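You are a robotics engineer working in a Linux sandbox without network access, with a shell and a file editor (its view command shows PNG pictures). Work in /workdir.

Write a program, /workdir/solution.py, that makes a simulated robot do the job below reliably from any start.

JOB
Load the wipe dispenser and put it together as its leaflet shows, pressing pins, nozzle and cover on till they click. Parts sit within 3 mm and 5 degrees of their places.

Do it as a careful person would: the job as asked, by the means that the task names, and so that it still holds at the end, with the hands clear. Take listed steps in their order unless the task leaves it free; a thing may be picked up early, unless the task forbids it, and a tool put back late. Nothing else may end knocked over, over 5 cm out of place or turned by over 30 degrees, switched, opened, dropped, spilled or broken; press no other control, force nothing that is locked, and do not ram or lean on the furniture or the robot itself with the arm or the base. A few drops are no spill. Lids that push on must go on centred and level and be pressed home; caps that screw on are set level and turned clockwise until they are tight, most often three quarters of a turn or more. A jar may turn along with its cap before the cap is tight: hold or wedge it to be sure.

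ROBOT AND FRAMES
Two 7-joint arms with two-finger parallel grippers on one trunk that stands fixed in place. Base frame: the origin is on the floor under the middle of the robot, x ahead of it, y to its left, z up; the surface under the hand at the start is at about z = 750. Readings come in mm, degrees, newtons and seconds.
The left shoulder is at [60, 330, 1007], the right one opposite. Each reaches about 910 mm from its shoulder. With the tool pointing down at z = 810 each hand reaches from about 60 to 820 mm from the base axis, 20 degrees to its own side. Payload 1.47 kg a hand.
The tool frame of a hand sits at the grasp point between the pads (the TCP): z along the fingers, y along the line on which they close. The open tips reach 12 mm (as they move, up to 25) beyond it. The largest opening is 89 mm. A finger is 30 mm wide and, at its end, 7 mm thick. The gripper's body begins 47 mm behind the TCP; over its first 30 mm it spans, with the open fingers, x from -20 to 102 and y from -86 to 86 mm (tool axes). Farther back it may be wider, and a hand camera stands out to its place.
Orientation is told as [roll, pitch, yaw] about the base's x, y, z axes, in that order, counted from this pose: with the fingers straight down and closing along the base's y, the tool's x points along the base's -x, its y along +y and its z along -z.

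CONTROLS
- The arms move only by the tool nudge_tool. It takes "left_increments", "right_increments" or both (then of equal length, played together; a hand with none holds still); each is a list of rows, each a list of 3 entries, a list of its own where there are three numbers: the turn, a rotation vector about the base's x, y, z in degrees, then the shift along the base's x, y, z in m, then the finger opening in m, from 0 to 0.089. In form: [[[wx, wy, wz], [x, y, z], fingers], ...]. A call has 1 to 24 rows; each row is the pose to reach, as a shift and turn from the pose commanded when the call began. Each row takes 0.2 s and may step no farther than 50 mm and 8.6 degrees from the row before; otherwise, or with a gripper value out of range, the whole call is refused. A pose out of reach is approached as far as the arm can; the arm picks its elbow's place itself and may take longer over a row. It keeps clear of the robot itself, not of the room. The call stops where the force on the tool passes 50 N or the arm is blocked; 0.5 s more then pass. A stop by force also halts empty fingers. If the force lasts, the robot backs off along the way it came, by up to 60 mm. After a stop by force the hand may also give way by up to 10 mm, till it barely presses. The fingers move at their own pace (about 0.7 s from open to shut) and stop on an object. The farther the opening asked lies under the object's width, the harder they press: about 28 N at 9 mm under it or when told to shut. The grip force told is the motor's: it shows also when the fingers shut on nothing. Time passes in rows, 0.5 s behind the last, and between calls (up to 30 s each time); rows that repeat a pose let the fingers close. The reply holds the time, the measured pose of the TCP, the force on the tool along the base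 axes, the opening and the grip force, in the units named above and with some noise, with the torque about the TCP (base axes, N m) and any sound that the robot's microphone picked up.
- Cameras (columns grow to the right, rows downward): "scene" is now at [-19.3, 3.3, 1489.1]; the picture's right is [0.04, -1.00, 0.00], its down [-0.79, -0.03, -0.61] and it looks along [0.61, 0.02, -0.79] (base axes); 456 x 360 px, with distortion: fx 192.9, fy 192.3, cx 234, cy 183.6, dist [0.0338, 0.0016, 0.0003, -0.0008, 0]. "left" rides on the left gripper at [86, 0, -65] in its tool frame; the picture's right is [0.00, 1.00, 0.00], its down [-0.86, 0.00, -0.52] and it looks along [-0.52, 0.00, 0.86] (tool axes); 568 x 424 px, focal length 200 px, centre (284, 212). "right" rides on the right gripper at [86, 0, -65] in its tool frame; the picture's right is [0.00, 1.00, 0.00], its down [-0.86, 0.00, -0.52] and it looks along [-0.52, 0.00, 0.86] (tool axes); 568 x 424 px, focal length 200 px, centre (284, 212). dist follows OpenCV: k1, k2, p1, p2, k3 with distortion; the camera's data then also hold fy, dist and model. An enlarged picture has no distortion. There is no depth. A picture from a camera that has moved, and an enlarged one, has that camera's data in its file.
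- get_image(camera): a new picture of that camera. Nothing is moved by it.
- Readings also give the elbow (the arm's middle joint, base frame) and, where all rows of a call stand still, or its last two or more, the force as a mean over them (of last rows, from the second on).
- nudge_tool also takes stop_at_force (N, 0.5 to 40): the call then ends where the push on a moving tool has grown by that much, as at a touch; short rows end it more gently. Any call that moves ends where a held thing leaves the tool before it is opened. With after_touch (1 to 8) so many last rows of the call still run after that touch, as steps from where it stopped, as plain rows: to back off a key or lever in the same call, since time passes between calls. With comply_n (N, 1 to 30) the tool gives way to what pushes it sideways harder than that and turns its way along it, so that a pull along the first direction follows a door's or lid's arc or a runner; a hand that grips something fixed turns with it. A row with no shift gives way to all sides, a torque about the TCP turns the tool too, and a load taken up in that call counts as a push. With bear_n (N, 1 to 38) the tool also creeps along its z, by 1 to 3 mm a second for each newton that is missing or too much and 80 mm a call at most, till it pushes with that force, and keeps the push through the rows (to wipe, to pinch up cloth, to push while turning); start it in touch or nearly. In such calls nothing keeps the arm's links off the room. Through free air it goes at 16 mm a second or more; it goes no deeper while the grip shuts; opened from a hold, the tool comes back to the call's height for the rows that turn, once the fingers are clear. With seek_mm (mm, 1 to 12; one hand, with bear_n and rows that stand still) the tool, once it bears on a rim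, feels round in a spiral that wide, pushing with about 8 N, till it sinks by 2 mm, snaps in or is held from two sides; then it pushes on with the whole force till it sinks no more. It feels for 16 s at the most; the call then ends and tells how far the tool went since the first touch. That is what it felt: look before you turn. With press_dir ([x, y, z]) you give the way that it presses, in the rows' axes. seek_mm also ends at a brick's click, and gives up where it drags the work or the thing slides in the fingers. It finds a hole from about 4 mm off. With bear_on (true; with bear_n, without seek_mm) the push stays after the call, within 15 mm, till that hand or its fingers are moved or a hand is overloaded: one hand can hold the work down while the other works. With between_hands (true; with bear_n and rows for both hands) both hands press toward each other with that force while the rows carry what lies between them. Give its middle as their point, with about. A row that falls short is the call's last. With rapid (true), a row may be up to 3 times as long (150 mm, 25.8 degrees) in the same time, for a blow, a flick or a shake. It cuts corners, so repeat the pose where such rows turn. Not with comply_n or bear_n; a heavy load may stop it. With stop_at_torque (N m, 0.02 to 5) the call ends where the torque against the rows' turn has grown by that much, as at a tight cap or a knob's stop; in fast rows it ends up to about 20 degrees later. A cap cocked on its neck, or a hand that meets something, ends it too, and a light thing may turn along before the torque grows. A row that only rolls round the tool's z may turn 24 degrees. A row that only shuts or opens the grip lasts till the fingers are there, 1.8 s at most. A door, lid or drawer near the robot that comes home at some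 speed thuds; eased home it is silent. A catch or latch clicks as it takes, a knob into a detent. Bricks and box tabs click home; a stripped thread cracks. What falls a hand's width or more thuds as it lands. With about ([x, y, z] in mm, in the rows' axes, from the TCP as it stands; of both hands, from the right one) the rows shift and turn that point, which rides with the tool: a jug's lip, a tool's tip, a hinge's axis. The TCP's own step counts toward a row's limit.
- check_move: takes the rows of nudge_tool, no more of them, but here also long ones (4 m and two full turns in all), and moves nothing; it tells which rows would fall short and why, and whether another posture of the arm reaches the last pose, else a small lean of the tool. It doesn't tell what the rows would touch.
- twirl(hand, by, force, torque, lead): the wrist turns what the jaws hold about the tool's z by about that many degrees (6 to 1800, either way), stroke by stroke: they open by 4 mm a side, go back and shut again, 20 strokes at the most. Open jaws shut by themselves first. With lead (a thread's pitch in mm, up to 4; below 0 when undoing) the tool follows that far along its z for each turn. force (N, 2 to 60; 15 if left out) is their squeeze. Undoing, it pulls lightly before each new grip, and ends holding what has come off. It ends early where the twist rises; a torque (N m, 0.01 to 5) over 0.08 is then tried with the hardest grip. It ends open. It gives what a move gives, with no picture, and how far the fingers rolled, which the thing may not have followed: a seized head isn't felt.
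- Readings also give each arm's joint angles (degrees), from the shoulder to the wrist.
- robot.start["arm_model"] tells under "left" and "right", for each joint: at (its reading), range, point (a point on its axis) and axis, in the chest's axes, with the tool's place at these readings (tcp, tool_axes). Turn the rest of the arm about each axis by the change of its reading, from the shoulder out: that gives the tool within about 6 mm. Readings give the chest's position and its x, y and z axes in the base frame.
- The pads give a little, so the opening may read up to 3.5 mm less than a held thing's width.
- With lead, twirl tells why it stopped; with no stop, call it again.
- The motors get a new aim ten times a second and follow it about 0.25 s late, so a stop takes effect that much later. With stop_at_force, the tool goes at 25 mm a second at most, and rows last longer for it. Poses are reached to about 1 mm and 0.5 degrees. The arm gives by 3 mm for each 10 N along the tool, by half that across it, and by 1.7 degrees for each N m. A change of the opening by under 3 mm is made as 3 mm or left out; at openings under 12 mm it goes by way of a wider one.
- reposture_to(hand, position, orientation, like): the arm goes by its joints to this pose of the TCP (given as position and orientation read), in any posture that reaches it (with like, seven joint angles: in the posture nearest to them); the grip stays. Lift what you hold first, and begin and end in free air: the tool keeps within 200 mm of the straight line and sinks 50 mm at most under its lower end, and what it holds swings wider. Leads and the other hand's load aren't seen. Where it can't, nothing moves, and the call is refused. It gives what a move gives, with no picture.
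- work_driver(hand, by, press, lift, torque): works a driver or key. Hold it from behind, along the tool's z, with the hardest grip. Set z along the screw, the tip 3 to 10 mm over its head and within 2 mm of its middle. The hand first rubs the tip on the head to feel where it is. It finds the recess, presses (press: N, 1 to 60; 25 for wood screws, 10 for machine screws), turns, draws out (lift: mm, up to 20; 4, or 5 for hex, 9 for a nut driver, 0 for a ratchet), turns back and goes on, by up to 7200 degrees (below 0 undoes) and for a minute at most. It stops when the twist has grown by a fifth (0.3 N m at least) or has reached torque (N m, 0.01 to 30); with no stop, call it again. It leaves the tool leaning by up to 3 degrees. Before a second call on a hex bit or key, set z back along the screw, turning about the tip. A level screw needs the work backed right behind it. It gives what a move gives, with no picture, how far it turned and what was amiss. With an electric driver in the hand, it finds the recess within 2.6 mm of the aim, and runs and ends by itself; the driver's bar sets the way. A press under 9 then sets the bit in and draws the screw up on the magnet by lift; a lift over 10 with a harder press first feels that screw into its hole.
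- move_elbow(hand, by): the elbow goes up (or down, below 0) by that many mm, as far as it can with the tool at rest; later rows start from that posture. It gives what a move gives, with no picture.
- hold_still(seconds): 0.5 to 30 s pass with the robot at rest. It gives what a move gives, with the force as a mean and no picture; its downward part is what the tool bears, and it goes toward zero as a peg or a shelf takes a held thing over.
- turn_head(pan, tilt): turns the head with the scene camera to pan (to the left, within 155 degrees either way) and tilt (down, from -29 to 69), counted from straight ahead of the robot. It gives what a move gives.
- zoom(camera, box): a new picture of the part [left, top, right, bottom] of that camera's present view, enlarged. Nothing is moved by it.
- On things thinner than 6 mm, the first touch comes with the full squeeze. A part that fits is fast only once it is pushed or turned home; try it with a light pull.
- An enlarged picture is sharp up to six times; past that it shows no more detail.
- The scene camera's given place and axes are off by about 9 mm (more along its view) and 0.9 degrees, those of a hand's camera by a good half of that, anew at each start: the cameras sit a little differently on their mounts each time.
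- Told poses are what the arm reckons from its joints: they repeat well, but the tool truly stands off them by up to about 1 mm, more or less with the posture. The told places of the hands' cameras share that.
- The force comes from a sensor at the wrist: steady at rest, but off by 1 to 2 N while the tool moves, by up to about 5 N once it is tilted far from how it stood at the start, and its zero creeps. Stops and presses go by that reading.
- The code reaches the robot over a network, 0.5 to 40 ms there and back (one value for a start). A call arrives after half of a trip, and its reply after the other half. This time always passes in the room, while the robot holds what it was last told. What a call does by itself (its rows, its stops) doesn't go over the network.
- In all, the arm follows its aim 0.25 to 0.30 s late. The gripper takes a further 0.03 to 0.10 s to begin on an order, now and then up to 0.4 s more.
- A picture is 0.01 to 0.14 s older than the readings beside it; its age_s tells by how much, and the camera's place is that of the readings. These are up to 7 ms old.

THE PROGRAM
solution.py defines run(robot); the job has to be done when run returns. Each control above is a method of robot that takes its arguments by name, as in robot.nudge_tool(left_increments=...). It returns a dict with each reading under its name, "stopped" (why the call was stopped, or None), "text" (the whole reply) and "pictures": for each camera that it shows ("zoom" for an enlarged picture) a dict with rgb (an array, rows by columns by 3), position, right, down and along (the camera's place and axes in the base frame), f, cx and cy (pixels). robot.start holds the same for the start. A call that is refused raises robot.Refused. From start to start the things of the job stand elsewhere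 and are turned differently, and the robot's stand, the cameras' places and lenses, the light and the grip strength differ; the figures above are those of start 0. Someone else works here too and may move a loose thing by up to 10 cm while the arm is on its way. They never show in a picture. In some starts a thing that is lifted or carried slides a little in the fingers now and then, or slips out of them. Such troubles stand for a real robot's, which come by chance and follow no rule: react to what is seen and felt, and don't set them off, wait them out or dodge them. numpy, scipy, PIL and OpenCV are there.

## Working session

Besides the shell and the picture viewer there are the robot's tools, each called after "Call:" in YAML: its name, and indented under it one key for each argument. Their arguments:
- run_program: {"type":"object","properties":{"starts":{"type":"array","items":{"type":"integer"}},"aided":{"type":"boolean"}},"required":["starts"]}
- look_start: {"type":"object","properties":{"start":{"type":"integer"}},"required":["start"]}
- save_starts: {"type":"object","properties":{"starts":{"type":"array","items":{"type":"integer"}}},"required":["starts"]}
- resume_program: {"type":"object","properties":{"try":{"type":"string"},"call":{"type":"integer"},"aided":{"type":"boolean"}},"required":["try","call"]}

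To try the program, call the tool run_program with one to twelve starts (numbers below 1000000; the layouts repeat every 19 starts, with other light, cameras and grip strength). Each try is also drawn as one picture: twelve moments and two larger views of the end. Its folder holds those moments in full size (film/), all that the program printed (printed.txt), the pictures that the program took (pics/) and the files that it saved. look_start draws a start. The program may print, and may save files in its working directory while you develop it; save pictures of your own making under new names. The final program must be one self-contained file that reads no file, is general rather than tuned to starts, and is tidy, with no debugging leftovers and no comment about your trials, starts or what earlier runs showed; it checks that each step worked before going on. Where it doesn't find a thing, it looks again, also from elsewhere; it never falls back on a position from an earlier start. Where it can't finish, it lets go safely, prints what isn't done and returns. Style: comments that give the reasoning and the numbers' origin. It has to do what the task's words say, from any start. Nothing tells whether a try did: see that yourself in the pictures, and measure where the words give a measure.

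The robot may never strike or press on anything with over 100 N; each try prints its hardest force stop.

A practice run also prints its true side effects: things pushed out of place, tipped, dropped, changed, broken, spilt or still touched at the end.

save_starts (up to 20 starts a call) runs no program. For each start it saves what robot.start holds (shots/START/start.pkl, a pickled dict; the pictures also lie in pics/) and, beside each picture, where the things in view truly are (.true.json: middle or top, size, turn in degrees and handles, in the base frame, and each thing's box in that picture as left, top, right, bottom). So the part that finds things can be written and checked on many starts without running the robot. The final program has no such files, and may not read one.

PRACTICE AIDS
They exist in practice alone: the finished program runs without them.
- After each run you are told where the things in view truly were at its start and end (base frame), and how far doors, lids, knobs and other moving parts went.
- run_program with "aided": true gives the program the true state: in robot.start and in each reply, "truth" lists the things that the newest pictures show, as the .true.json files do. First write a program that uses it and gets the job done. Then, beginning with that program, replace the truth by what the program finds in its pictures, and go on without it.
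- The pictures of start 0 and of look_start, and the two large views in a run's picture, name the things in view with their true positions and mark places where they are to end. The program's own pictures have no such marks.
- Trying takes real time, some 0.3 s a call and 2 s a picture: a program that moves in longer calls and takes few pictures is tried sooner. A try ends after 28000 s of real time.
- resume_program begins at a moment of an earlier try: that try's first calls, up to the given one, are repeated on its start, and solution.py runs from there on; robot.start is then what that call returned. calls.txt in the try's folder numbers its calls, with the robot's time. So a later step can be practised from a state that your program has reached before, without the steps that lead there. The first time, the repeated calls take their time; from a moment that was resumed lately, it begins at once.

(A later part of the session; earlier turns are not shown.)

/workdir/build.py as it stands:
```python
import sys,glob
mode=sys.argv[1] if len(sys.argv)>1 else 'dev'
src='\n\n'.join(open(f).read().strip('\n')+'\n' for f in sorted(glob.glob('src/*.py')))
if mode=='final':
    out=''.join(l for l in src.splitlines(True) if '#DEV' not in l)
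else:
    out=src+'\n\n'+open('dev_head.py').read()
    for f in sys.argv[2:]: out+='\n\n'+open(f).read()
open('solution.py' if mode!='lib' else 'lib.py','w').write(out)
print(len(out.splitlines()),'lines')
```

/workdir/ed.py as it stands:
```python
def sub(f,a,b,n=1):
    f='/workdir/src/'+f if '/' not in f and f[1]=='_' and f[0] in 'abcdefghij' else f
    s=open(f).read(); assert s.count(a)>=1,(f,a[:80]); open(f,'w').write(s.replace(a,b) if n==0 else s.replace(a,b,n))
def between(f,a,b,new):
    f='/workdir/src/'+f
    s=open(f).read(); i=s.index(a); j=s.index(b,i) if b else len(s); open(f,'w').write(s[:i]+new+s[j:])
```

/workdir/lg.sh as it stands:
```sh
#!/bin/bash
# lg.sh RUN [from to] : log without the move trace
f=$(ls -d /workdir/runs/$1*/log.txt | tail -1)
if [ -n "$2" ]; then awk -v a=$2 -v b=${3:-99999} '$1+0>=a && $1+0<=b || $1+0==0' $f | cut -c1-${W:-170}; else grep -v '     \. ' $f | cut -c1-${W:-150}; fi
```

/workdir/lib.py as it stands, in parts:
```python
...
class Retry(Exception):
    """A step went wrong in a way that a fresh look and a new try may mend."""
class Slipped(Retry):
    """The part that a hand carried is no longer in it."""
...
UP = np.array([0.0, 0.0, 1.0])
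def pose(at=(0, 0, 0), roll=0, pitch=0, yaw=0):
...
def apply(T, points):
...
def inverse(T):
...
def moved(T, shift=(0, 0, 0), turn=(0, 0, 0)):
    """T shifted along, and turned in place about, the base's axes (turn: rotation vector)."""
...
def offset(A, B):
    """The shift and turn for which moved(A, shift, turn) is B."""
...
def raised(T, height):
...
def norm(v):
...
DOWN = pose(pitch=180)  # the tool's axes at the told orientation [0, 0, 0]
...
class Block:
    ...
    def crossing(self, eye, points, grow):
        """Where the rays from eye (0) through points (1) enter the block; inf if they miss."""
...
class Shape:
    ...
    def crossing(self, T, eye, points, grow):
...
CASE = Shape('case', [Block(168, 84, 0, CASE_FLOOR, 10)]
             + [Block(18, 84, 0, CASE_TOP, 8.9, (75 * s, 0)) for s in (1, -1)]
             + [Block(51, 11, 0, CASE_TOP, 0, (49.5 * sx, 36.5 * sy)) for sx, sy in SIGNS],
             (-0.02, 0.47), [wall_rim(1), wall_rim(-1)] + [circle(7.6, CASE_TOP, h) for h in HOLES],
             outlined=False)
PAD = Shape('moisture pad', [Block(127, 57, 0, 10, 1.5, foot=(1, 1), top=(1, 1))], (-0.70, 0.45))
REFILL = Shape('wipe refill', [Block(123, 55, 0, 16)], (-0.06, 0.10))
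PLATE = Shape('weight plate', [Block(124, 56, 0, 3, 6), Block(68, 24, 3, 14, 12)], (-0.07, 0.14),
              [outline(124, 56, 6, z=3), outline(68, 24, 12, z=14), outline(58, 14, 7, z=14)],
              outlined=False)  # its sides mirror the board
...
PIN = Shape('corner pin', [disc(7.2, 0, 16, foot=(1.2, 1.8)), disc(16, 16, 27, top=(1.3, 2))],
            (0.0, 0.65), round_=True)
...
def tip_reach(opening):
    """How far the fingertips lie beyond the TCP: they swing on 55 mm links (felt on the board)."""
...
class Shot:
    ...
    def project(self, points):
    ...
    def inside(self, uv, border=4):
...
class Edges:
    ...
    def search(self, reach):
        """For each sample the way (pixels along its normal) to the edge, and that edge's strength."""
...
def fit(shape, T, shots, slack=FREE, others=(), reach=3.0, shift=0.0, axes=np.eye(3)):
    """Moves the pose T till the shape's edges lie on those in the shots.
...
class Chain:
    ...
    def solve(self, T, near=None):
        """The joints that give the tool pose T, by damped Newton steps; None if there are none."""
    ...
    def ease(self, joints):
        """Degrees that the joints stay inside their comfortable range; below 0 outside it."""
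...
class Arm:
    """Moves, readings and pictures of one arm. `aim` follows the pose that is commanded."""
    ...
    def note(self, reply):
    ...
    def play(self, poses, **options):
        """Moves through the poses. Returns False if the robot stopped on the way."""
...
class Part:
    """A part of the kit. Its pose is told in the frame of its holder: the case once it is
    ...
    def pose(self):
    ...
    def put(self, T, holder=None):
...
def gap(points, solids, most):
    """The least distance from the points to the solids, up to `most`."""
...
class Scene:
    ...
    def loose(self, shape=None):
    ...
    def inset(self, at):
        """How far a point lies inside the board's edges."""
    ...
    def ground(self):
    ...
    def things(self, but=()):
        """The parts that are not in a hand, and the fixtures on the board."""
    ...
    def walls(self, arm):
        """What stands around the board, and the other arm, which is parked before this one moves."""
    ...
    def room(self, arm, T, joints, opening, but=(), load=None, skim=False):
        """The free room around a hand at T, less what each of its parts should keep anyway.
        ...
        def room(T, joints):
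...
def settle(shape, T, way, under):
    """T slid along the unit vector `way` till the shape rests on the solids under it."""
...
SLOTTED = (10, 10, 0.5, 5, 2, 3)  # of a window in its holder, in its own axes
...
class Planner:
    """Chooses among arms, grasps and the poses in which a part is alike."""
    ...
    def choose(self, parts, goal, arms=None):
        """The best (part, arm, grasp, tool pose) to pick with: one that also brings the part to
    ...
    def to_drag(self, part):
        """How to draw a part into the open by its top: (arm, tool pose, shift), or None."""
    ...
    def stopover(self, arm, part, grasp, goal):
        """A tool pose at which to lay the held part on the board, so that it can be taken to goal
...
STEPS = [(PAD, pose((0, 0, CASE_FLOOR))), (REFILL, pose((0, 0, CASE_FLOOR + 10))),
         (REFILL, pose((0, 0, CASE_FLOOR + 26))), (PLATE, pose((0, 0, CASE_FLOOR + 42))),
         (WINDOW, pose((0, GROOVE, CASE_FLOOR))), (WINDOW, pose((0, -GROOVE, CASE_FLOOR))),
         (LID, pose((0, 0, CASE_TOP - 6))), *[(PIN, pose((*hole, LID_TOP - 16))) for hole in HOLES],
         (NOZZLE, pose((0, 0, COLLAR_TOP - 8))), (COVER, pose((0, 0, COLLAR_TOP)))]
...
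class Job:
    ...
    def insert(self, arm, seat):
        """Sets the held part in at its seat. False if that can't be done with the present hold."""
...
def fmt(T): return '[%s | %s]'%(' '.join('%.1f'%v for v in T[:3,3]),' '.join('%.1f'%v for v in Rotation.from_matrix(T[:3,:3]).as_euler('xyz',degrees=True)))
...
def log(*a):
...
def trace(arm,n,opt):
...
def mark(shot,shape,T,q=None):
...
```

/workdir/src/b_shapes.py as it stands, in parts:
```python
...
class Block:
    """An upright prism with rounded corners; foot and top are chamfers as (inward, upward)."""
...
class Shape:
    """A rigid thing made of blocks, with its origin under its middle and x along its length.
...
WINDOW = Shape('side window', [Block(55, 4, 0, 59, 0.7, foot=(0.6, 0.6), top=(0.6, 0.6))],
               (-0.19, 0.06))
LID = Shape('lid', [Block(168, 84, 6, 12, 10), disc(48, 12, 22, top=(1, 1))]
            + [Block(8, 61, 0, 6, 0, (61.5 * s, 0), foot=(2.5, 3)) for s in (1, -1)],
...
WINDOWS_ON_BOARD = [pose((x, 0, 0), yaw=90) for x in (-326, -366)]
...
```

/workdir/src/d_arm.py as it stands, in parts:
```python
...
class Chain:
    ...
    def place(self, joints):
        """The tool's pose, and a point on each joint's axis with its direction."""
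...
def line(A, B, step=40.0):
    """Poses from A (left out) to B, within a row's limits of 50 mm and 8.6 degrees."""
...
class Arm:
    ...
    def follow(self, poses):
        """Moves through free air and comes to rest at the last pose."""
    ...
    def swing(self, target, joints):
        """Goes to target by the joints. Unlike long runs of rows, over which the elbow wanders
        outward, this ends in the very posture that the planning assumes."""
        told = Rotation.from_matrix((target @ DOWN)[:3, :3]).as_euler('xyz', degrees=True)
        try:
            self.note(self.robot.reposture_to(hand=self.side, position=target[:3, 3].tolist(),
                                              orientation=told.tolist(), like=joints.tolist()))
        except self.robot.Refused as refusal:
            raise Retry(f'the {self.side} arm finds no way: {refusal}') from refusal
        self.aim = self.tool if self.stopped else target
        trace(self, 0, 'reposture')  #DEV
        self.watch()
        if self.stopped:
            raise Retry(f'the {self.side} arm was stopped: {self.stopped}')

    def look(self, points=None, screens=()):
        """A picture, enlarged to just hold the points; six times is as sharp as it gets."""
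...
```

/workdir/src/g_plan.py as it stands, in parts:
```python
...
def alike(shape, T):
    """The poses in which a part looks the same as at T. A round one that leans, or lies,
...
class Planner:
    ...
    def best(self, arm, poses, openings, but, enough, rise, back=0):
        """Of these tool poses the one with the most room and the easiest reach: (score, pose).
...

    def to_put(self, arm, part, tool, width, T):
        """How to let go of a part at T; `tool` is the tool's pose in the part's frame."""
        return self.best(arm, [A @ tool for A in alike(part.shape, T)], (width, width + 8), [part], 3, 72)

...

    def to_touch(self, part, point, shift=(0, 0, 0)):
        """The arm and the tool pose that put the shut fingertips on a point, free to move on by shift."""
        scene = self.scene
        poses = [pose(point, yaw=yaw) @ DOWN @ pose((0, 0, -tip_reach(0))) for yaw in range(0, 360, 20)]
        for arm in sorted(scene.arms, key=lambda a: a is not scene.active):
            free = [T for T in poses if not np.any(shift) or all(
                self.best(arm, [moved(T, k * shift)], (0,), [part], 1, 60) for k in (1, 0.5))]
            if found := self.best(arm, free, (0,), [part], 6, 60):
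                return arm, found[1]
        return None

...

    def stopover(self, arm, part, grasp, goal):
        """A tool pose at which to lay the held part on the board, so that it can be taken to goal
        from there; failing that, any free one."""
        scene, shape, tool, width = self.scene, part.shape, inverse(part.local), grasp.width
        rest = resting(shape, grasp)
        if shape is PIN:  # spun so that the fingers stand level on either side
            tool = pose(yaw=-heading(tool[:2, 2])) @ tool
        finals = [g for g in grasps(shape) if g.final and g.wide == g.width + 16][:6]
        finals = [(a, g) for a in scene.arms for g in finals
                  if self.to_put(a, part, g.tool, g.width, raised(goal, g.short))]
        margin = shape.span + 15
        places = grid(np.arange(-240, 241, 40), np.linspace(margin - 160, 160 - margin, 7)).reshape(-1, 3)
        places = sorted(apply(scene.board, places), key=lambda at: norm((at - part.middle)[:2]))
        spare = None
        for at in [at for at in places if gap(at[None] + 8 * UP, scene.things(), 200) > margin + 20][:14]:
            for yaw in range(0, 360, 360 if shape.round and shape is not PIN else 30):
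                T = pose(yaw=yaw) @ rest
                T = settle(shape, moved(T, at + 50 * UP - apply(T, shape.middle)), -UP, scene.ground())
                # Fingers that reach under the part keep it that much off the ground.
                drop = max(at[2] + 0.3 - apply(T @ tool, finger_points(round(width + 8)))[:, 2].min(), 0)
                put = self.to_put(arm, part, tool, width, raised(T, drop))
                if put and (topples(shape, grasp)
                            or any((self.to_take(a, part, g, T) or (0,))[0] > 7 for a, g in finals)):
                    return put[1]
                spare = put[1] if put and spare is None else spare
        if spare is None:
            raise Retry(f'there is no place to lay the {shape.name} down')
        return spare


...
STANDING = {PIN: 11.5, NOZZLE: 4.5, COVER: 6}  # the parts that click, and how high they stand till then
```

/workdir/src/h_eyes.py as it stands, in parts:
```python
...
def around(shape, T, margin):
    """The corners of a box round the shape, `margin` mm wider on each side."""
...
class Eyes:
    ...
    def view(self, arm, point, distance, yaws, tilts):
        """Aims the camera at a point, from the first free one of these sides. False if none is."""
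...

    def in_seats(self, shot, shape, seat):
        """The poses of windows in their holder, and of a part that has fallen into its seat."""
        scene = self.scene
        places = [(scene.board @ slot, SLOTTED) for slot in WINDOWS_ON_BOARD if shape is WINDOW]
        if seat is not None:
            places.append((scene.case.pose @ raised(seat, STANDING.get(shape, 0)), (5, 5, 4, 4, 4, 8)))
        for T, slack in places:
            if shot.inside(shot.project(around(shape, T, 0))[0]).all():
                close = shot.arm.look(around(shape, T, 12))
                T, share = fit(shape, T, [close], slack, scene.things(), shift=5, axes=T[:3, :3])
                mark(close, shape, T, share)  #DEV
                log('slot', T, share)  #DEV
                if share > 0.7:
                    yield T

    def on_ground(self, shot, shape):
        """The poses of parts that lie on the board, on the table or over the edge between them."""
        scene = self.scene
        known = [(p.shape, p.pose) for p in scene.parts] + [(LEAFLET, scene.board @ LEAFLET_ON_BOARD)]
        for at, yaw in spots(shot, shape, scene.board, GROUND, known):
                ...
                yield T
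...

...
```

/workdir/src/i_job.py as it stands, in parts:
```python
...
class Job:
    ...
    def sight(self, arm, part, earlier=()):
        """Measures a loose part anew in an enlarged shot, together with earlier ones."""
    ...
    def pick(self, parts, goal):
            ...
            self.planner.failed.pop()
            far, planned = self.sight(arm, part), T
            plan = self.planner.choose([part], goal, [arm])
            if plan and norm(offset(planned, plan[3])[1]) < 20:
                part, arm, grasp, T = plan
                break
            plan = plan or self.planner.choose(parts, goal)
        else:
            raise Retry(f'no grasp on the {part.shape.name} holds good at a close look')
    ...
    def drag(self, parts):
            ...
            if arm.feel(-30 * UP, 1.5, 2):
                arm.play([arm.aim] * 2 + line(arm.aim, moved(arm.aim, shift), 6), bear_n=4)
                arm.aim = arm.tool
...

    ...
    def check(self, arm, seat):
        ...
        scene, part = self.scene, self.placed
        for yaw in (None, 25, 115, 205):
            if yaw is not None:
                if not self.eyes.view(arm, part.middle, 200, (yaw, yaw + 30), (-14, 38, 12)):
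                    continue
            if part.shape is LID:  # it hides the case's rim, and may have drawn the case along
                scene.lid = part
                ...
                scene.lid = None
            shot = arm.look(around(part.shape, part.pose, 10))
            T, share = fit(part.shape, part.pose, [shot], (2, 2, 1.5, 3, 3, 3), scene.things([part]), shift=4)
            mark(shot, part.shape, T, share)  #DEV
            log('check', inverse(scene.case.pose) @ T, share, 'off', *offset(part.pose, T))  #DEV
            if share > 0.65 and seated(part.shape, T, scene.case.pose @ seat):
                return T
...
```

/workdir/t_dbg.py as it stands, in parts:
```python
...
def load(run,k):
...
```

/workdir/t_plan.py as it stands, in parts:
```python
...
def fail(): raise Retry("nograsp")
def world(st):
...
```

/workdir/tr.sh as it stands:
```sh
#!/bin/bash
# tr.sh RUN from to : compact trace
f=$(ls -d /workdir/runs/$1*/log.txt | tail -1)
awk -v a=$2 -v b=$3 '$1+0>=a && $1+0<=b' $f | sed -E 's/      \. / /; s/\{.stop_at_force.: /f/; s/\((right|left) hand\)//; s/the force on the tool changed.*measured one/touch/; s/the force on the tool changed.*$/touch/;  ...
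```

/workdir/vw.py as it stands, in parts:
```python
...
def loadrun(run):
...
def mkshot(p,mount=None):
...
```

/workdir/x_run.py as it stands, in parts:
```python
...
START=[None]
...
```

```bash
cd /workdir && for r in 50 51 52 53 54 55 56 40 41 43 45 48; do echo "== $r"; grep RETRY runs/026_start$r/log.txt | sed -E 's/^ *[0-9]+ RETRY //' | cut -c1-70 | uniq -c | head -9; done
```

```text
== 50
      8 the right arm finds no way: it found no way there; nothing moved
== 51
      1 the moisture pad slipped out of the fingers
      1 the side window does not sit right
      1 the side window slipped out of the fingers
      8 the side window lies where the fingers do not fit
== 52
      1 the side window slipped out of the fingers
      1 the side window does not sit right
      1 the side window slipped out of the fingers
      2 the right arm fell short by 5 mm
      1 the right arm fell short by 4 mm
      2 the fingers missed the side window
== 53
      1 the wipe refill slipped out of the fingers
      1 the side window does not sit right
      1 the fingers missed the side window
      1 the side window slipped out of the fingers
      2 the fingers missed the side window
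      2 the left arm finds no way: it found no way there; nothing moved
      1 the side window slipped out of the fingers
== 54
      8 the side window does not sit right
== 55
      1 the fingers missed the nozzle
== 56
      2 the side window slipped out of the fingers
      1 the side window does not sit right
      6 no side window is to be seen
== 40
      1 the wipe refill is not where it was
      1 the side window slipped out of the fingers
      1 the side window does not sit right
      1 the fingers missed the side window
      1 the side window slipped out of the fingers
      3 no side window is to be seen
      1 the side window lies where the fingers do not fit
== 41
      8 no grasp on the moisture pad holds good at a close look
== 43
      1 the side window does not sit right
      7 no side window is to be seen
== 45
      1 the side window slipped out of the fingers
== 48
      1 the weight plate slipped out of the fingers
      7 the side window does not sit right
      1 the side window slipped out of the fingers
```

```bash
cd /workdir && for r in 52 53 56 40 45 48 51; do echo "== $r"; f=runs/026_start$r/log.txt; for c in $(grep 'RETRY the side window slipped' $f | head -2 | awk '{print $1}'); do grep -v '     \. ' $f | awk -v c=$c '$1+0<=c && /pick/' | tail -1 | cut -c1-100; W=175 ./tr.sh 026_start$r $((c-1)) $c | grep -v RETRY; done; done; grep -c 'window slipped' runs/024*/log.txt runs/021*/log.txt | tr '\n' ' ' | sed 's/runs\///g; s/\/log.txt//g'
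```

```text
== 52
  File "solution.py", line 1704, in pick
 170 l 3 [456.0 325.1 900.5 | -0.2 -0.6 179.8] F [-0.69 -0.27 0.52] w 3.9 25.7 
 171 l 0 reposture [538.0 23.3 938.5 | 0.4 -0.1 96.7] F [-0.9 -1. -0.4] w 0.0 21.2 stopped : the held thing left the tool heard: thud
  File "solution.py", line 1704, in pick
 334 l 17 f5} [510.1 -40.7 895.9 | 0.8 -46.8 -0.8] F [ 0.1 0.1 -0.6] w 30.0 2.2 stop 4 : touch
 334 lowered side window True 58.36 [ 0.1 0.1 -0.6]
 335 l 4 [510.5 -40.5 908.9 | 0.8 -46.9 -0.7] F [ 0.24 -0.06 -0.7 ] w 0.0 20.7 
== 53
 625 pick side window left [488.2 131.1 787.4 | 0.0 45.0 102.6] 55 71 26
 697 l 18 f5} [561.0 -42.2 896.7 | -0.4 -47.0 0.5] F [ 1.7 0.6 -0.8] w 27.2 2.3 stop 4 : touch
 697 lowered side window True 59.2 [ 1.7 0.6 -0.8]
 698 l 4 [561.3 -42.0 908.2 | -0.5 -47.0 0.6] F [ 1.61 0.57 -0.74] w 0.0 22.8 
1409 pick side window left [468.9 92.6 787.2 | 0.0 44.6 -140.8] 55 71 26
1419 l 4 [469.3 92.9 899.7 | 0.2 44.5 -140.7] F [ 1.88 1.29 -1.62] w 54.8 28.0 
1420 l 0 reposture [584.9 -35.6 930.3 | 0.4 -42.9 6.3] F [ 1.8 0.9 -1.7] w 0.0 21.3 stopped : the held thing left the tool heard: thud
1420 real 2233.67
== 56
 175 pick side window left [555.0 326.7 832.2 | -0.3 -0.1 -180.0] 4 20 0
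 184 l 6 [554.7 327.4 872.4 | 1.9 -0.3 -179.9] F [0.08 0.23 0.34] w 3.8 25.5 
 185 l 3 [554.7 327.5 900.0 | 1.9 -0.3 -179.9] F [-0.06 0.51 0.39] w 0.0 19.8 stop 3 : the held thing left the tool
 219 pick side window left [554.8 286.9 832.2 | 1.3 -0.3 -179.9] 4 20 0
 228 l 6 [555.6 288.1 872.2 | 1.7 -1.0 180.0] F [-0.2 0.3 0.35] w 3.8 25.8 
 229 l 0 reposture [574.7 38.1 929.8 | 0.6 -0.2 101.1] F [-0.6 0.1 0.9] w 0.0 22.7 stopped : the held thing left the tool
== 40
  File "solution.py", line 1669, in pick
 220 l 6 [455.5 337.7 872.7 | 1.9 -0.2 179.6] F [0.12 0.05 0.02] w 3.9 25.8 
 221 l 0 reposture [538.2 144.4 922.6 | 1.0 0.2 115.8] F [ 0.4 -1.9 -0.1] w 0.0 22.8 stopped : the held thing left the tool
  File "solution.py", line 1669, in pick
 536 l 18 f5} [510.2 10.1 898.1 | 0.6 -46.5 -0.1] F [ 0.1 0.7 -0.1] w 32.8 0.1 stop 3 : touch
 536 lowered side window True 60.77 [ 0.1 0.7 -0.1]
 537 l 3 [510.2 10.2 906.8 | 0.5 -46.5 -0.1] F [-0.51 0.56 -0.28] w 0.0 22.6 
== 45
 198 pick side window left [455.7 375.7 832.3 | -2.0 0.2 179.7] 4 20 0
 206 l 4 [455.1 375.3 832.2 | 0.1 -0.1 179.5] F [0.11 0.02 0.32] w 4.2 25.5 
 206 gripped 4.2 25.5 [-0.04 -0.3 0.14]
 207 l 6 [454.3 375.2 872.1 | 0.1 -0.1 179.5] F [-0.2 0.1 0. ] w 0.0 22.6 stop 5 : the held thing left the tool
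== 48
 630 pick side window left [457.5 190.5 787.8 | -0.0 45.0 90.9] 55 71 26
 639 l 6 [457.2 190.5 827.6 | -0.1 45.1 90.8] F [-0.42 -0.34 -0.18] w 54.3 27.8 
 640 l 4 [456.2 190.6 899.7 | -0.0 45.0 90.9] F [-0.62 -0.44 0.21] w 0.0 3.6 stop 4 : the held thing left the tool heard: thud
 640 real 887.93
== 51
  File "solution.py", line 1669, in pick
 345 l 4 [603.9 219.6 900.0 | 0.0 45.2 90.7] F [-0.11 -0.07 -0.66] w 54.7 27.7 
 346 l 0 reposture [692.9 17.1 930.8 | 0.2 -44.5 1.3] F [-0.2 0.5 -0.2] w 0.0 18.0 stopped : the held thing left the tool
024_start38:0 024_start39:1 024_start40:0 024_start41:0 024_start42:0 024_start43:0 024_start44:0 024_start45:1 024_start46:0 024_start47:0 024_start48:0 024_start49:0 021_start19:1 021_start20:0 021_start21:2 021_start22:1 021_start25:0 021_start28:0 
```

```bash
cd /workdir && Q=1 ./tr.sh 026_start50 117 124; tail -5 runs/026_start50/calls.txt | cut -c1-300; Q=1 ./tr.sh 026_start53 0 2000 | grep -B3 'finds no way' | head -8; Q=1 ./tr.sh 026_start52 0 2000 | grep -B6 'fell short' | cut -c1-160 | grep -v '^[a-z]*_\|^chest\|^head' | head -20
```

```text
 117 r 7 f4.0} [390.3 -72.5 791.1 | 0.2 45.1 143.4] F [-1. -0.8 0.2] w 32.4 0.0 q [61, 16, -4, 136, -62, 52, 143] 
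 118 r 4 [390.3 -72.6 791.0 | 0.2 45.1 143.9] F [-0.93 -0.89 0. ] w 16.0 27.6 q [61, 16, -4, 136, -62, 52, 143] 
 118 gripped 16.0 27.6 [-0.39 0.13 -0.33]
 119 r 6 [390.2 -72.1 830.9 | 0.1 45.0 143.4] F [-0.9 -1.11 -0.04] w 16.0 27.9 q [61, 9, -4, 137, -58, 55, 138] 
 120 in hand [ 0.15 0.41 -0.17] [-0.06 0.65 0.05] 1.0
 121 r 5 [390.1 -72.0 940.0 | 0.1 45.0 143.5] F [-1.08 -1.16 0.35] w 16.0 28.2 q [61, -5, -2, 134, -50, 67, 124] 
 121 RETRY the right arm finds no way: it found no way there; nothing moved
 122 r 1 [390.2 -72.1 939.7 | 0.1 45.0 143.5] F [-0.85 -0.88 -0.25] w 16.0 27.6 q [61, -4, -2, 134, -50, 67, 124] 
 123 in hand [ 0.16 0.41 -0.18] [-0.05 0.62 0.04] 1.0
 123 RETRY the right arm finds no way: it found no way there; nothing moved
 124 r 1 [390.2 -72.1 939.7 | 0.1 45.0 143.4] F [-0.9 -0.8 -0.2] w 16.0 28.1 q [61, -4, -2, 134, -50, 67, 124] 
131 175.4 s zoom
132 176.8 s nudge_tool
133 176.8 s zoom
134 178.2 s nudge_tool
135 178.2 s zoom
1173 l 3 [561.9 -39.7 907.0 | 0.1 -47.2 -0.1] F [ 1.72 0.91 -1.54] w 54.8 27.9 q [41, 19, 1, 114, -77, 30, -75] 
1174 in hand [ 0.9 -0.13 -0.57] [ 0.3 2.41 -0.03] 0.99
1175 l 3 [561.7 -39.8 940.1 | 0.1 -47.2 -0.1] F [ 1.76 0.9 -1.34] w 54.8 27.7 q [40, 15, 2, 114, -71, 32, -81] 
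1175 RETRY the left arm finds no way: it found no way there; nothing moved
--
1283 l 3 [562.6 -40.3 906.8 | 0.3 -48.0 -0.1] F [ 1.97 0.91 -1.58] w 54.8 28.5 q [39, 19, 4, 114, -79, 32, -73] 
1284 in hand [ 1.1 -0.13 -0.93] [ 0.23 3.08 -0.07] 0.98
1285 l 3 [562.7 -40.1 940.1 | 0.3 -48.0 -0.1] F [ 1.78 1.01 -1.37] w 54.8 28.1 q [38, 16, 5, 114, -73, 33, -79] 
right joints allow a turn about the tool's z of: [60.0, -330.0]
 485 RETRY the right arm fell short by 5 mm
--
right joints allow a turn about the tool's z of: [60.0, -330.0]
 487 RETRY the right arm fell short by 5 mm
--
right joints allow a turn about the tool's z of: [60.0, -330.0]
 566 RETRY the right arm fell short by 4 mm
```

```bash
cd /workdir && Q=1 ./tr.sh 026_start52 478 487 | cut -c1-220 | grep -v '^[a-z]*_\|^chest\|^head\|^left\|^right ' | head -24; cat > /tmp/d6.py <<'EOF'
import sys; sys.path.insert(0,'/workdir')
from t_plan import *
sc,case=world(12); pl=Planner(sc); arm=sc.arms[1]
part=min(sc.loose(PIN),key=lambda p:norm(p.middle-(405,-84,770)))
seat=[s for x,s in STEPS if x is PIN][0]; goal=case.pose@seat
part,arm,g,T=pl.choose([part],goal); print(arm.side,fmt(T@DOWN),arm.chain.solve(T).round())
A=T@inverse(g.tool); arm.tool=T; part.put(A,arm)
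S=pl.stopover(arm,part,g,goal); print(fmt(S@DOWN),arm.chain.solve(S).round(), arm.chain.solve(raised(S,150)).round())
EOF
OMP_NUM_THREADS=1 python3 /tmp/d6.py
```

```text
 478 r 4 [536.1 -31.6 917.0 | 0.1 0.3 92.8] F [-0.07 -0.39 -0.2 ] w 3.9 25.5 q [34, 20, -3, 99, 1, 61, 119] 
 479 r 4 [533.9 9.4 940.2 | 0.1 0.0 92.8] F [-0.08 -0.27 -0.3 ] w 3.9 25.6 q [37, 23, -2, 91, 1, 66, 122] 
 480 in hand [-0. -0.01 -0.29] [-0. 0. -0.] 0.6
 481 track [501.5 -32.2 762.8 | -0.0 -0.0 -86.7] 1.0 1
 482 r 4 [538.2 -29.8 915.3 | 0.1 0.1 93.3] F [-0.01 -0.52 -0.36] w 3.9 25.6 q [34, 21, -2, 99, 1, 61, 118] 
 483 in hand [-0. -0.01 -0.08] [ 0.01 0. -0.01] 0.49
 484 track [501.4 -32.2 763.0 | -0.0 -0.1 -86.8] 0.98 2
 485 r 3 [539.5 -29.6 914.3 | -0.1 -0.2 93.3] F [-0.78 -1.97 6.38] w 3.9 25.7 q [34, 21, -2, 99, 1, 60, 118] 
 485 time_s: 671.7
 485 RETRY the right arm fell short by 5 mm
 486 r 2 [538.7 -29.2 935.3 | 0.1 0.1 93.4] F [ 0.3 -0.4 -0.6] w 3.9 25.7 q [34, 20, -2, 97, 1, 64, 118] 
 487 r 3 [534.6 10.2 934.9 | 0.2 0.6 93.3] F [ 0.18 -0.03 -0.34] w 3.9 25.5 q [37, 24, -2, 91, 0, 66, 122] 
 487 time_s: 673.9
 487 RETRY the right arm fell short by 5 mm
right [422.1 -97.4 789.8 | 0.0 53.0 -38.0] [  13.   34.    0.  109.   39.   80. -152.]
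[629.1 -168.8 789.8 | 0.0 53.0 -120.0] [   6.   31.    0.  116.   96.   41. -138.] [   6.   12.    0.  119.   78.   42. -114.]
```

```bash
cd /workdir && cat > /tmp/e2.py <<'EOF'
import sys; sys.path.insert(0,'/workdir')
from ed import *
sub('b_shapes.py',"LID = Shape('lid',","""# Of a window in its grooves only the top face shows well.
WINDOW_TOP = Shape('window top', [Block(55, 4, 58.4, 59)], WINDOW.tint)
LID = Shape('lid',""")
between('h_eyes.py',"    def in_seats(self","    def on_ground(",'''    def in_case(self, arm, shape, T, but=()):
        """The pose and support of a part that is to stand in the case at about T."""
        model, others = (WINDOW_TOP, ()) if shape is WINDOW else (shape, self.scene.things(but))
        shot = arm.look(around(model, T, 12))
        T, share = fit(model, T, [shot], (2, 2, 2, 3, 3, 3), others, shift=4)
        mark(shot, model, T, share)  #DEV
        log('in case', inverse(self.scene.case.pose) @ T, share)  #DEV
        return T, share

    def in_seats(self, shot, shape, seat):
        """The poses of windows in their holder, and of a part that has fallen into its seat."""
        scene = self.scene
        for slot in WINDOWS_ON_BOARD * (shape is WINDOW):
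            T = scene.board @ slot
            if shot.inside(shot.project(around(shape, T, 0))[0]).all():
                close = shot.arm.look(around(shape, T, 12))
                T, share = fit(shape, T, [close], SLOTTED, scene.things(), shift=5, axes=T[:3, :3])
                mark(close, shape, T, share)  #DEV
                log('slot', T, share)  #DEV
                if share > 0.7:
                    yield T
        if seat is not None:
            T = scene.case.pose @ raised(seat, STANDING.get(shape, 0))
            if shot.inside(shot.project(around(shape, T, 0))[0]).all():
                T, share = self.in_case(shot.arm, shape, T)
                if share > 0.7:
                    yield T

''')
sub('i_job.py',"""            shot = arm.look(around(part.shape, part.pose, 10))
            T, share = fit(part.shape, part.pose, [shot], (2, 2, 1.5, 3, 3, 3), scene.things([part]), shift=4)
            mark(shot, part.shape, T, share)  #DEV
            log('check', inverse(scene.case.pose) @ T, share, 'off', *offset(part.pose, T))  #DEV
""","""            T, share = self.eyes.in_case(arm, part.shape, part.pose, [part])
""")
sub('i_job.py',"""            far, planned = self.sight(arm, part), T
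            plan = self.planner.choose([part], goal, [arm])
            if plan and norm(offset(planned, plan[3])[1]) < 20:
                part, arm, grasp, T = plan
                break
            plan = plan or self.planner.choose(parts, goal)
""","""            far = self.sight(arm, part)
            T = self.planner.adjust(arm, part, grasp, T)
            if T is not None:
                break
            plan = self.planner.choose(parts, goal)
""")
sub('g_plan.py',"    def to_put(self,",'''    def adjust(self, arm, part, grasp, planned):
        """The planned tool pose, moved along with a part that was measured anew; None if it isn't free."""
        T = min((A @ grasp.tool for A in alike(part.shape, part.pose)), key=lambda T: norm(offset(planned, T)[1]))
        if norm(offset(planned, T)[1]) < 20 and self.best(arm, [T], (grasp.wide, grasp.width), [part], 6, 60, 30):
            return T
        return None

    def to_put(self,''')
sub('d_arm.py',"""        except self.robot.Refused as refusal:
            raise Retry(f'the {self.side} arm finds no way: {refusal}') from refusal
""","""        except self.robot.Refused:  # the same way is then gone in rows
            way = [self.chain.place(q)[0] for q in np.linspace(self.joints, joints, 16)[1:-1]]
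            log('swing refused', target @ DOWN, joints)  #DEV
            return self.follow([T for ends in zip([self.aim, *way], [*way, target]) for T in line(*ends)])
""")
EOF
python3 /tmp/e2.py; python3 build.py lib
cat > /tmp/d7.py <<'EOF'
import sys; sys.path.insert(0,'/workdir')
from vw import *
from t_dbg import load
ims=[]
for run,cs in (('026_start54',(192,195,198,201,206,217)),('026_start51',(183,186,189,193,198)),('026_start48',(196,))):
    job=load(run,4); D=loadrun(run)['shots']
    for p in D:
        if p['call'] in cs:
            s=mkshot(p); T=job.scene.case.pose@STEPS[4][1]
            T,q=fit(WINDOW_TOP,T,[s],(2,2,2,3,3,3),(),shift=4); print(fmt(inverse(job.scene.case.pose)@T),round(q,2))
# empty seats
for run in ('026_start54','026_start51','026_start48','026_start52'):
    job=load(run,4); D=loadrun(run)['shots']; o=[]
    k4=pickle.load(open(glob.glob(f'runs/{run}/state04.pkl')[0],'rb'))['ncall']
    for p in D:
        if k4-12<p['call']<k4+60:
            s=mkshot(p); T=job.scene.case.pose@STEPS[5][1]
            if s.inside(s.project(around(WINDOW_TOP,T,0))[0]).all(): o.append(round(fit(WINDOW_TOP,T,[s],(2,2,2,3,3,3),(),shift=4)[1],2))
    print('empty',o)
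EOF
OMP_NUM_THREADS=1 python3 /tmp/d7.py
```

```text
2073 lines
[-1.5 36.6 12.4 | 0.0 0.8 -0.7] 1.0
[0.3 35.7 11.4 | -1.4 -0.2 -0.1] 0.93
[-0.4 36.8 11.1 | 0.6 -0.4 -0.4] 0.99
[-0.1 37.3 11.7 | 0.5 -0.2 -0.6] 0.61
[-0.8 36.7 12.5 | -0.0 -0.0 -0.6] 0.99
[-0.7 36.8 11.2 | 0.3 0.2 -0.2] 0.97
[-1.0 37.0 11.8 | -0.1 1.0 -0.2] 0.77
[-0.5 35.7 11.4 | -1.1 -0.1 -0.1] 0.69
[-1.0 36.9 11.4 | -0.3 0.8 0.6] 1.0
[-0.7 36.1 11.4 | -0.8 -0.2 -0.0] 0.58
[-0.2 37.5 12.3 | 0.3 -0.1 0.1] 0.63
[0.3 36.1 11.3 | -0.7 -0.5 0.2] 0.92
empty [0.36, 0.0, 0.48, 0.25, 0.1, 0.1, 0.09, 0.08]
empty [0.34, 0.0, 0.19, 0.12, 0.1, 0.08, 0.09, 0.09, 0.45]
empty [0.17, 0.47, 0.09, 0.03, 0.05, 0.05, 0.06]
empty [0.0, 0.53, 0.11, 0.09, 0.1, 0.1, 0.1, 0.08]
```

```bash
cd /workdir && cat > t_slip.py <<'EOF'
import glob,re,sys,collections
picks=collections.Counter(); slips=collections.Counter()
for f in sorted(glob.glob('runs/*/log.txt')):
    n=int(f.split('/')[1][:3])
    if n<int(sys.argv[1]): continue
    k=0; out=[]; last=None; prev=None; nl=0
    for l in open(f):
        m=re.match(r'\s*\d+ pick (.*?) (left|right)',l)
        if m: last=m[1]
        if ' gripped ' in l: nl+=1; picks[last]+=1
        if '     . ' in l: prev=l
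        if 'RETRY' in l and 'slipped' in l:
            p=re.search(r'\[(\S+) (\S+) (\S+) \|',prev); slips[last]+=1
            out.append(f"{last.split()[-1]}#{nl}({'R' if 'reposture' in prev else 'n'} z{float(p[3]):.0f})")
    print(f.split('/')[1],nl,' '.join(out))
print(picks,slips)
EOF
python3 t_slip.py 15 | awk 'NF>2 || /Counter/'; python3 t_slip.py 15 | awk 'NF==2' | tr '\n' ';'
```

```text
020_start7 3 pin#2(R z923)
021_start19 15 window#5(n z873)
021_start21 9 window#8(R z990) window#9(n z900)
021_start22 19 refill#3(n z831) window#8(n z875)
024_start39 16 refill#3(R z893) window#7(n z873)
024_start43 13 plate#4(n z900)
024_start45 7 pad#2(n z841) window#6(R z927)
024_start46 6 refill#3(n z828)
024_start48 1 pad#1(n z896)
026_start40 10 window#6(R z923) window#10(n z907)
026_start45 15 window#7(n z872)
026_start48 8 plate#4(n z830) window#8(n z900)
026_start51 8 pad#1(n z900) window#8(R z931)
026_start52 10 window#5(R z938) window#7(n z909)
026_start53 14 refill#2(n z828) window#9(n z908) window#14(R z930)
026_start56 9 window#6(n z900) window#8(R z930)
Counter({'corner pin': 75, 'side window': 70, 'wipe refill': 60, 'moisture pad': 30, 'weight plate': 26, 'lid': 12, 'nozzle': 9, 'nozzle cover': 8}) Counter({'side window': 17, 'wipe refill': 4, 'moisture pad': 3, 'weight plate': 2, 'corner pin': 1})
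015_start7 2 ;016_start7 0 ;017_start7 4 ;018_start7 3 ;019_start7 3 ;021_start20 5 ;021_start25 5 ;021_start28 2 ;023_start9 0 ;024_start38 14 ;024_start40 2 ;024_start41 3 ;024_start42 15 ;024_start44 16 ;024_start47 18 ;024_start49 3 ;025_start38 0 ;026_start41 1 ;026_start43 7 ;026_start50 1 ;026_start54 6 ;026_start55 17 ;
```

```bash
cd /workdir && cat > /tmp/e3.py <<'EOF'
import sys; sys.path.insert(0,'/workdir')
from ed import *
sub('h_eyes.py',"""        model, others = (WINDOW_TOP, ()) if shape is WINDOW else (shape, self.scene.things(but))
        shot = arm.look(around(model, T, 12))
        T, share = fit(model, T, [shot], (2, 2, 2, 3, 3, 3), others, shift=4)
""","""        model, others, lean = (WINDOW_TOP, (), 0.5) if shape is WINDOW else (shape, self.scene.things(but), 3)
        shot = arm.look(around(model, T, 12))
        T, share = fit(model, T, [shot], (2, 2, 2, lean, lean, 3), others, shift=4)
""")
sub('i_job.py',"""        for yaw in (None, 25, 115, 205):
            if yaw is not None:
                if not self.eyes.view(arm, part.middle, 200, (yaw, yaw + 30), (-14, 38, 12)):
                    continue
""","""        for yaw, tilt in ((None, None), (25, 12), (115, -14), (205, 38)):
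            if yaw and not self.eyes.view(arm, part.middle, 200, (yaw, yaw + 30), (tilt, 12, -5, 28)):
                continue
""")
EOF
python3 /tmp/e3.py
cat > x_drop.py <<'EOF'
import zlib
DROP={'now':False,'set':None,'g':None}
PICK=lambda g: set(g.choice(4,1).tolist())|{4,5}
def hook(job,k):
    if DROP['set'] is None:
        g=DROP['g']=np.random.default_rng(zlib.crc32(START[0]['pictures']['scene']['rgb'].tobytes()))
        DROP['set']=PICK(g); print('drops',sorted(DROP['set']))
    DROP['now']=k in DROP['set']
_swing=Arm.swing
def swing(self,target,joints):
    if not(self.held and DROP['now']): return _swing(self,target,joints)
    DROP['now']=False; g=DROP['g']
    way=[self.chain.place(q)[0] for q in np.linspace(self.joints,joints,8)[1:-1]]
    P=[T for e in zip([self.aim,*way],[*way,target]) for T in line(*e,45)]
    k=int(len(P)*g.uniform(0.45,1.0))
    if k>16: self.play(P[:k-12]); P=P[k-12:]; k=12
    P=(P+[P[-1]]*4)[:k+4]; w=min(self.opening+25,89)
    rows=[[t.tolist(),(s/1000).tolist(),(w if i>=k-2 else self.order)/1000] for i,(s,t) in enumerate(offset(self.aim,T) for T in P)]
    self.note(self.robot.nudge_tool(**{f'{self.side}_increments':rows})); self.aim=self.tool; trace(self,len(rows),'DROP')
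    raise Slipped('DROPPED '+self.held.shape.name)
Arm.swing=swing
EOF
echo 'LAST=7' > /tmp/last7.py; python3 build.py dev x_run.py x_drop.py /tmp/last7.py
cat > t_flat.py <<'EOF'
from t_plan import *
# planning for slabs that lie flat near the case
bad=0
for seed in range(int(sys.argv[1]),int(sys.argv[2])):
    g=np.random.default_rng(seed); sc,case=world(seed%19)
    sh=[WINDOW,WINDOW,REFILL,PLATE,WINDOW,PAD][seed%6]
    sc.parts=[p for p in sc.parts if p.shape not in (PAD,REFILL,WINDOW,PLATE)]
    for _ in range(1000):
        A=case.pose@pose((g.uniform(-170,120),g.uniform(-110,110),0),yaw=g.uniform(0,360))@(pose(roll=90) if sh is WINDOW else pose())
        A=moved(A,A[:3,3]-apply(A,sh.middle)); A=settle(sh,raised(A,30),-UP,sc.ground())
        if 0.5<gap(apply(A,sh.skin),sc.things()+sc.walls(sc.arms[0]),99)<40 and gap(apply(case.pose,CASE.skin),[(sh,A)],99)>0: break
    part=Part(sh,A); sc.parts.append(part); pl=Planner(sc); m0=apply(inverse(case.pose),part.middle); t0=time.time()
    seat=[s for x,s in STEPS if x is sh][-(seed//6%2)]; goal=case.pose@seat; o=''
    try:
      for k in range(4):
        plan=pl.choose([part],goal)
        if not plan:
            d=pl.to_drag(part) or fail(); part.put(moved(part.pose,d[2])); o+='D'; continue
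        part,arm,gr,T=plan
        o+=arm.side[0]+'%.0f'%gr.cost
        A=T@inverse(gr.tool); keep=arm.tool; arm.tool=T; part.put(A,arm)
        if gr.final and pl.to_put(arm,part,gr.tool,gr.width,raised(goal,gr.short)): arm.tool=keep; break
        arm.tool=pl.stopover(arm,part,gr,goal); P=part.pose
        part.put(settle(sh,P,-UP,sc.ground())); arm.tool=keep; o+='>'
      else: o+='LOOP'
    except Retry as e: o+='FAIL '+str(e)
    if 'FAIL' in o or 'LOOP' in o: bad+=1; print('\n',seed,sh.name,m0.round(),sc.board[:2,3],o,'%.0fs'%(time.time()-t0),flush=True)
    else: print(o+'(%.0fs)'%(time.time()-t0),end=' ',flush=True)
print('bad',bad)
EOF
python3 build.py lib; export OMP_NUM_THREADS=1; (timeout 500 python3 t_flat.py 0 40 > /tmp/a.txt 2>&1 & timeout 500 python3 t_flat.py 40 80 > /tmp/b.txt 2>&1; wait); cat /tmp/a.txt /tmp/b.txt
```

```text
2139 lines
2072 lines
l2>l2(2s) r2>r2(1s) r0(0s) l3(1s) r0>r2(1s) l0>l0(1s) r2(0s) l0>r2(1s) r0>r0(1s) l3(0s) r2(0s) l0(0s) l2(0s) r2(0s) r0(0s) r2>r0(1s) r0>l2(1s) l0>l2(1s) l2(0s) l0>l0>l2(2s) r0>l0(1s) r2>l0(1s) r2(0s) l0(0s) r2(0s) l2(0s) l3>r0(2s) r0(0s) l0>r2(2s) l2(0s) r2(0s) l2(0s) l0(0s) r2(0s) 
 34 side window [85. 88.  2.] [505. -40.] DDDDLOOP 6s
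l0(0s) r2(0s) l2(0s) r4(0s) l2(0s) bad 1
l2(0s) r4(0s) r2(0s) r2(0s) l2(0s) r0(0s) l0>l2(2s) r0>l2(1s) l2(0s) r2>r2(2s) r0(0s) l2>l0(1s) l2(0s) r0(0s) r0>l2(2s) r0>r2(2s) l0>r0(1s) l2>l0(1s) l0>r2(2s) r0(0s) l2(0s) r2(0s) l0(0s) l2>r0(1s) l0>l2(1s) r0(0s) r0>r2(1s) r2(0s) r0(0s) l0(0s) l2(0s) l2(0s) l0>l2(1s) l2(0s) r0(0s) r0(0s) l0>l2(1s) l0>l0(1s) l0>l2(2s) r2(0s) bad 0
```

```bash
cd /workdir && ./lg.sh 026_start51 | grep -A12 'window slipped' | cut -c1-120 | head -24; cat > /tmp/d8.py <<'EOF'
import sys; sys.path.insert(0,'/workdir')
from t_plan import *
sc,case=world(13); sc.parts=[p for p in sc.parts if p.shape not in (PAD,REFILL,WINDOW,PLATE)]
A=pose(yaw=-91)@pose(roll=90); A=moved(A,(724,-12,764)-apply(A,WINDOW.middle)); part=Part(WINDOW,A); sc.parts.append(part); pl=Planner(sc)
print(pl.choose([part],case.pose@STEPS[5][1])); print(pl.to_drag(part))
pt=np.array([724,-12,766.]); 
for arm in sc.arms:
  for tilt in (0,-20,20):
    o=[]
    for yaw in range(0,360,30):
        T=pose(pt,pitch=tilt,yaw=yaw)@DOWN@pose((0,0,-tip_reach(0))); q=arm.chain.solve(T)
        o.append('%d/%d'%(arm.chain.ease(q),sc.room(arm,T,q,0,[part],skim=True)) if q is not None else '-')
    print(arm.side,tilt,' '.join(o))
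EOF
OMP_NUM_THREADS=1 python3 /tmp/d8.py
```

```text
 346 RETRY the side window slipped out of the fingers
 351 slot [686.8 10.2 774.2 | -0.1 -0.1 -89.9] 1.0
 351 found side window [686.8 10.2 774.2 | -0.1 -0.1 -89.9]
 351 STATE 5
 351 RETRY the side window lies where the fingers do not fit
 355 slot [610.2 14.2 775.7 | -0.1 0.2 -89.6] 0.04
 355 spot side window [753.8 -13.1 764.4 | 90.0 0.0 -91.4] 0.98
 355 found side window [753.8 -13.1 764.4 | 90.0 0.0 -91.4]
 355 RETRY the side window lies where the fingers do not fit
 362 slot [614.0 14.1 772.4 | -0.1 -0.1 -89.9] 0.0
 362 spot side window [752.3 -11.4 764.4 | 90.0 0.0 -90.7] 0.98
 362 found side window [752.3 -11.4 764.4 | 90.0 0.0 -90.7]
 362 RETRY the side window lies where the fingers do not fit
None
None
left 0 - - - - - - - - - - - -
left -20 18/-12 17/-12 - - - - - - - 12/-5 25/-12 -17/-9
left 20 - - - 11/-2 26/-3 17/-5 23/-11 17/-7 - - - -
right 0 - - - - - - - - - - - -
right -20 17/-12 -14/-12 24/-9 17/-10 - - - - - - - 25/-9
right 20 - - - - - 25/-5 20/-11 15/-7 24/-8 17/-5 - -
```

```bash
cd /workdir && cat > /tmp/e4.py <<'EOF'
import sys; sys.path.insert(0,'/workdir')
from ed import *
between('g_plan.py',"    def to_touch(self","    def stopover(",'''    def to_touch(self, part, point, shift=(0, 0, 0), leans=(0,)):
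        """The arm and the tool pose that put the shut fingertips on a point, free to move on by shift."""
        arms = sorted(self.scene.arms, key=lambda a: a is not self.scene.active)
        for lean, arm in itertools.product(leans, arms):
            poses = [pose(point + 10 * np.sin(np.radians(lean)) * UP, yaw=side) @ pose(pitch=lean)
                     @ pose(yaw=yaw) @ DOWN @ pose((0, 0, -tip_reach(0)))
                     for side in range(0, 360, 45 if lean else 360) for yaw in range(0, 360, 30 if lean else 20)]
            while found := self.best(arm, poses, (0,), [part], 6, 60):
                if all(self.best(arm, [moved(found[1], np.multiply(k, shift))], (0,), [part], 1, 60)
                       for k in (1, 0.5)):
                    return arm, found[1]
                poses = [T for T in poses if T is not found[1]]
        return None

    def to_drag(self, part):
        """How to draw a part by its top into the open and toward the robot: (arm, tool pose, shift), or None."""
        scene, shape = self.scene, part.shape
        others = scene.things([part])

        def space(shift):
            return gap(apply(moved(part.pose, shift), shape.skin), others, 50)

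        def worth(shift):
            return space(shift) + min(scene.inset(part.middle + shift), 50) - norm(shift) / 8 - shift[0] / 3

        shifts = [pose(yaw=yaw)[:3, 0] * way for yaw in range(0, 360, 30) for way in (35, 70, 110, 150)]
        shifts = [shift for shift in shifts if scene.inset(part.middle + shift) > 20 and all(
            space(k * shift) > min(space(0 * UP), 3) - 1.5 for k in np.linspace(0.1, 1, 10))]
        for shift in sorted(shifts, key=worth, reverse=True)[:6]:
            # The lid's middle is open.
            for along in ((0, 40, -40) if shape.span > 60 else (0,))[shape is LID:]:
                point = apply(part.pose, shape.middle + (along, 0, 0))
                point[2] += 100 * (1 - shape.crossing(part.pose, point + 100 * UP, point[None], 0.1)[0])
                if touch := self.to_touch(part, point, shift, (0, 15, 30)):
                    return (*touch, shift)
        return None

''')
sub('i_job.py',"line(arm.aim, moved(arm.aim, shift), 6), bear_n=4)","line(arm.aim, moved(arm.aim, shift), 8), bear_n=4,\n                         press_dir=[0, 0, -1])")
EOF
python3 /tmp/e4.py; python3 build.py lib; export OMP_NUM_THREADS=1; time python3 /tmp/d8.py | head -8; sed -i 's/g.uniform(-110,110)/g.uniform(0,110)/' t_flat.py; (timeout 560 python3 t_flat.py 100 190 > /tmp/a.txt 2>&1 & timeout 560 python3 t_flat.py 200 290 > /tmp/b.txt 2>&1; wait); cat /tmp/a.txt /tmp/b.txt | tr ' ' '\n' | grep D | tr '\n' ' '; grep -h 'FAIL\|LOOP' /tmp/a.txt /tmp/b.txt
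```

```text
2076 lines
None
None
left 0 - - - - - - - - - - - -
left -20 18/-12 17/-12 - - - - - - - 12/-5 25/-12 -17/-9
left 20 - - - 11/-2 26/-3 17/-5 23/-11 17/-7 - - - -
right 0 - - - - - - - - - - - -
right -20 17/-12 -14/-12 24/-9 17/-10 - - - - - - - 25/-9
right 20 - - - - - 25/-5 20/-11 15/-7 24/-8 17/-5 - -
Dl2>r2(14s) Dr0(2s) Dr0>r2(4s) DDDDLOOP DDDDLOOP DDDDLOOP Dr2(1s) DDDDLOOP DDDDLOOP Dl0>l0>r2(5s) Dr0(3s) Dr2>l2(5s) Dr2>l2(4s) Dr2>r2(3s) DDDDLOOP DDDDLOOP DDDr0(7s) DDDDLOOP DDDDLOOP DDDDLOOP DDr2>l2(5s) DDDDLOOP Dr0>r2(3s) Dr2>r2(3s) DDl0>l2(6s) Dr3>l0(6s) DDDDLOOP DDDDLOOP DDDDLOOP Dr0>r2(3s) DDDDLOOP Dr0>r0(4s) DDDDLOOP DDDDLOOP DDDDLOOP Dr2(2s) DDDDLOOP DDDDLOOP DDDDLOOP Dl0>l2(3s) DDDDLOOP DDDDLOOP DDDDLOOP DDDDLOOP Dl2(1s) DDl2(3s) Dl0(2s) Dl0>l2(2s) Dr0>r2(2s) Dl0(2s) DDDDLOOP Dr0(1s) DDDDLOOP Dl0>l2(3s) Dr0(3s) Dl0>l2(2s) DDDDLOOP  111 weight plate [-113.   37.    7.] [405.  60.] r2FAIL there is no place to lay the weight plate down 1s
 113 moisture pad [73. 79.  5.] [555. -40.] DDDDLOOP 10s
 119 moisture pad [33. 73.  5.] [605. 110.] DDDDLOOP 7s
 125 moisture pad [16. 88.  5.] [555.  60.] DDDDLOOP 10s
 128 wipe refill [97. 93.  8.] [455. -40.] DDDDLOOP 12s
 137 moisture pad [10. 78.  5.] [455. -40.] DDDDLOOP 13s
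 152 wipe refill [84. 81.  8.] [555.  10.] DDDDLOOP 9s
 157 side window [67. 75.  2.] [605. 110.] DDDDLOOP 13s
 164 wipe refill [-59.  71.   8.] [555.  10.] DDDDLOOP 10s
 165 weight plate [26. 86.  7.] [605.  10.] DDDDLOOP 4s
 167 moisture pad [-81.  78.   5.] [505. -40.] DDDDLOOP 12s
 177 weight plate [-13.  72.   7.] [555. -40.] DDDDLOOP 4s
 202 side window [-7. 92.  2.] [555.  10.] DDDDLOOP 8s
 203 moisture pad [-68.  88.   5.] [605.  10.] DDDDLOOP 7s
 206 wipe refill [-42.  76.   8.] [405.  60.] DDDDLOOP 12s
 212 wipe refill [47. 90.  8.] [455. -40.] DDDDLOOP 12s
 214 side window [31. 87.  2.] [605. 110.] FAIL nograsp 8s
 218 wipe refill [-47.  92.   8.] [405.  10.] DDDDLOOP 13s
 222 side window [-61.  77.   2.] [605.  10.] DDDDLOOP 7s
 225 weight plate [-125.   30.    7.] [405.  60.] r2FAIL there is no place to lay the weight plate down 1s
 227 moisture pad [64. 83.  5.] [555. -40.] DDDDLOOP 10s
 233 moisture pad [-87.  97.   5.] [605. 110.] DDDDLOOP 7s
 236 wipe refill [ 2. 86.  8.] [455. -40.] DDDDLOOP 12s
 241 side window [ 5. 87.  2.] [605.  10.] FAIL nograsp 5s
 242 wipe refill [88. 90.  8.] [455. -40.] DDDDLOOP 12s
 248 wipe refill [68. 90.  8.] [555. -40.] DDDDLOOP 9s
 249 weight plate [110.  84.   7.] [455.  10.] DDDDLOOP 4s
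 251 moisture pad [-46.  75.   5.] [455. -40.] DDDDLOOP 13s
 252 side window [41. 84.  2.] [605. 110.] FAIL nograsp 9s
 254 wipe refill [-41.  77.   8.] [455.  10.] DDDDLOOP 13s
 269 moisture pad [-83.  74.   5.] [455. -40.] DDDDLOOP 13s
 271 side window [-22.  74.   2.] [605. 110.] FAIL nograsp 5s
 278 wipe refill [-28.  77.   8.] [555.  10.] DDDDLOOP 9s
 287 moisture pad [77. 79.  5.] [455.  10.] DDDDLOOP 12s
real	0m5.565s
user	0m5.535s
sys	0m0.028s
```

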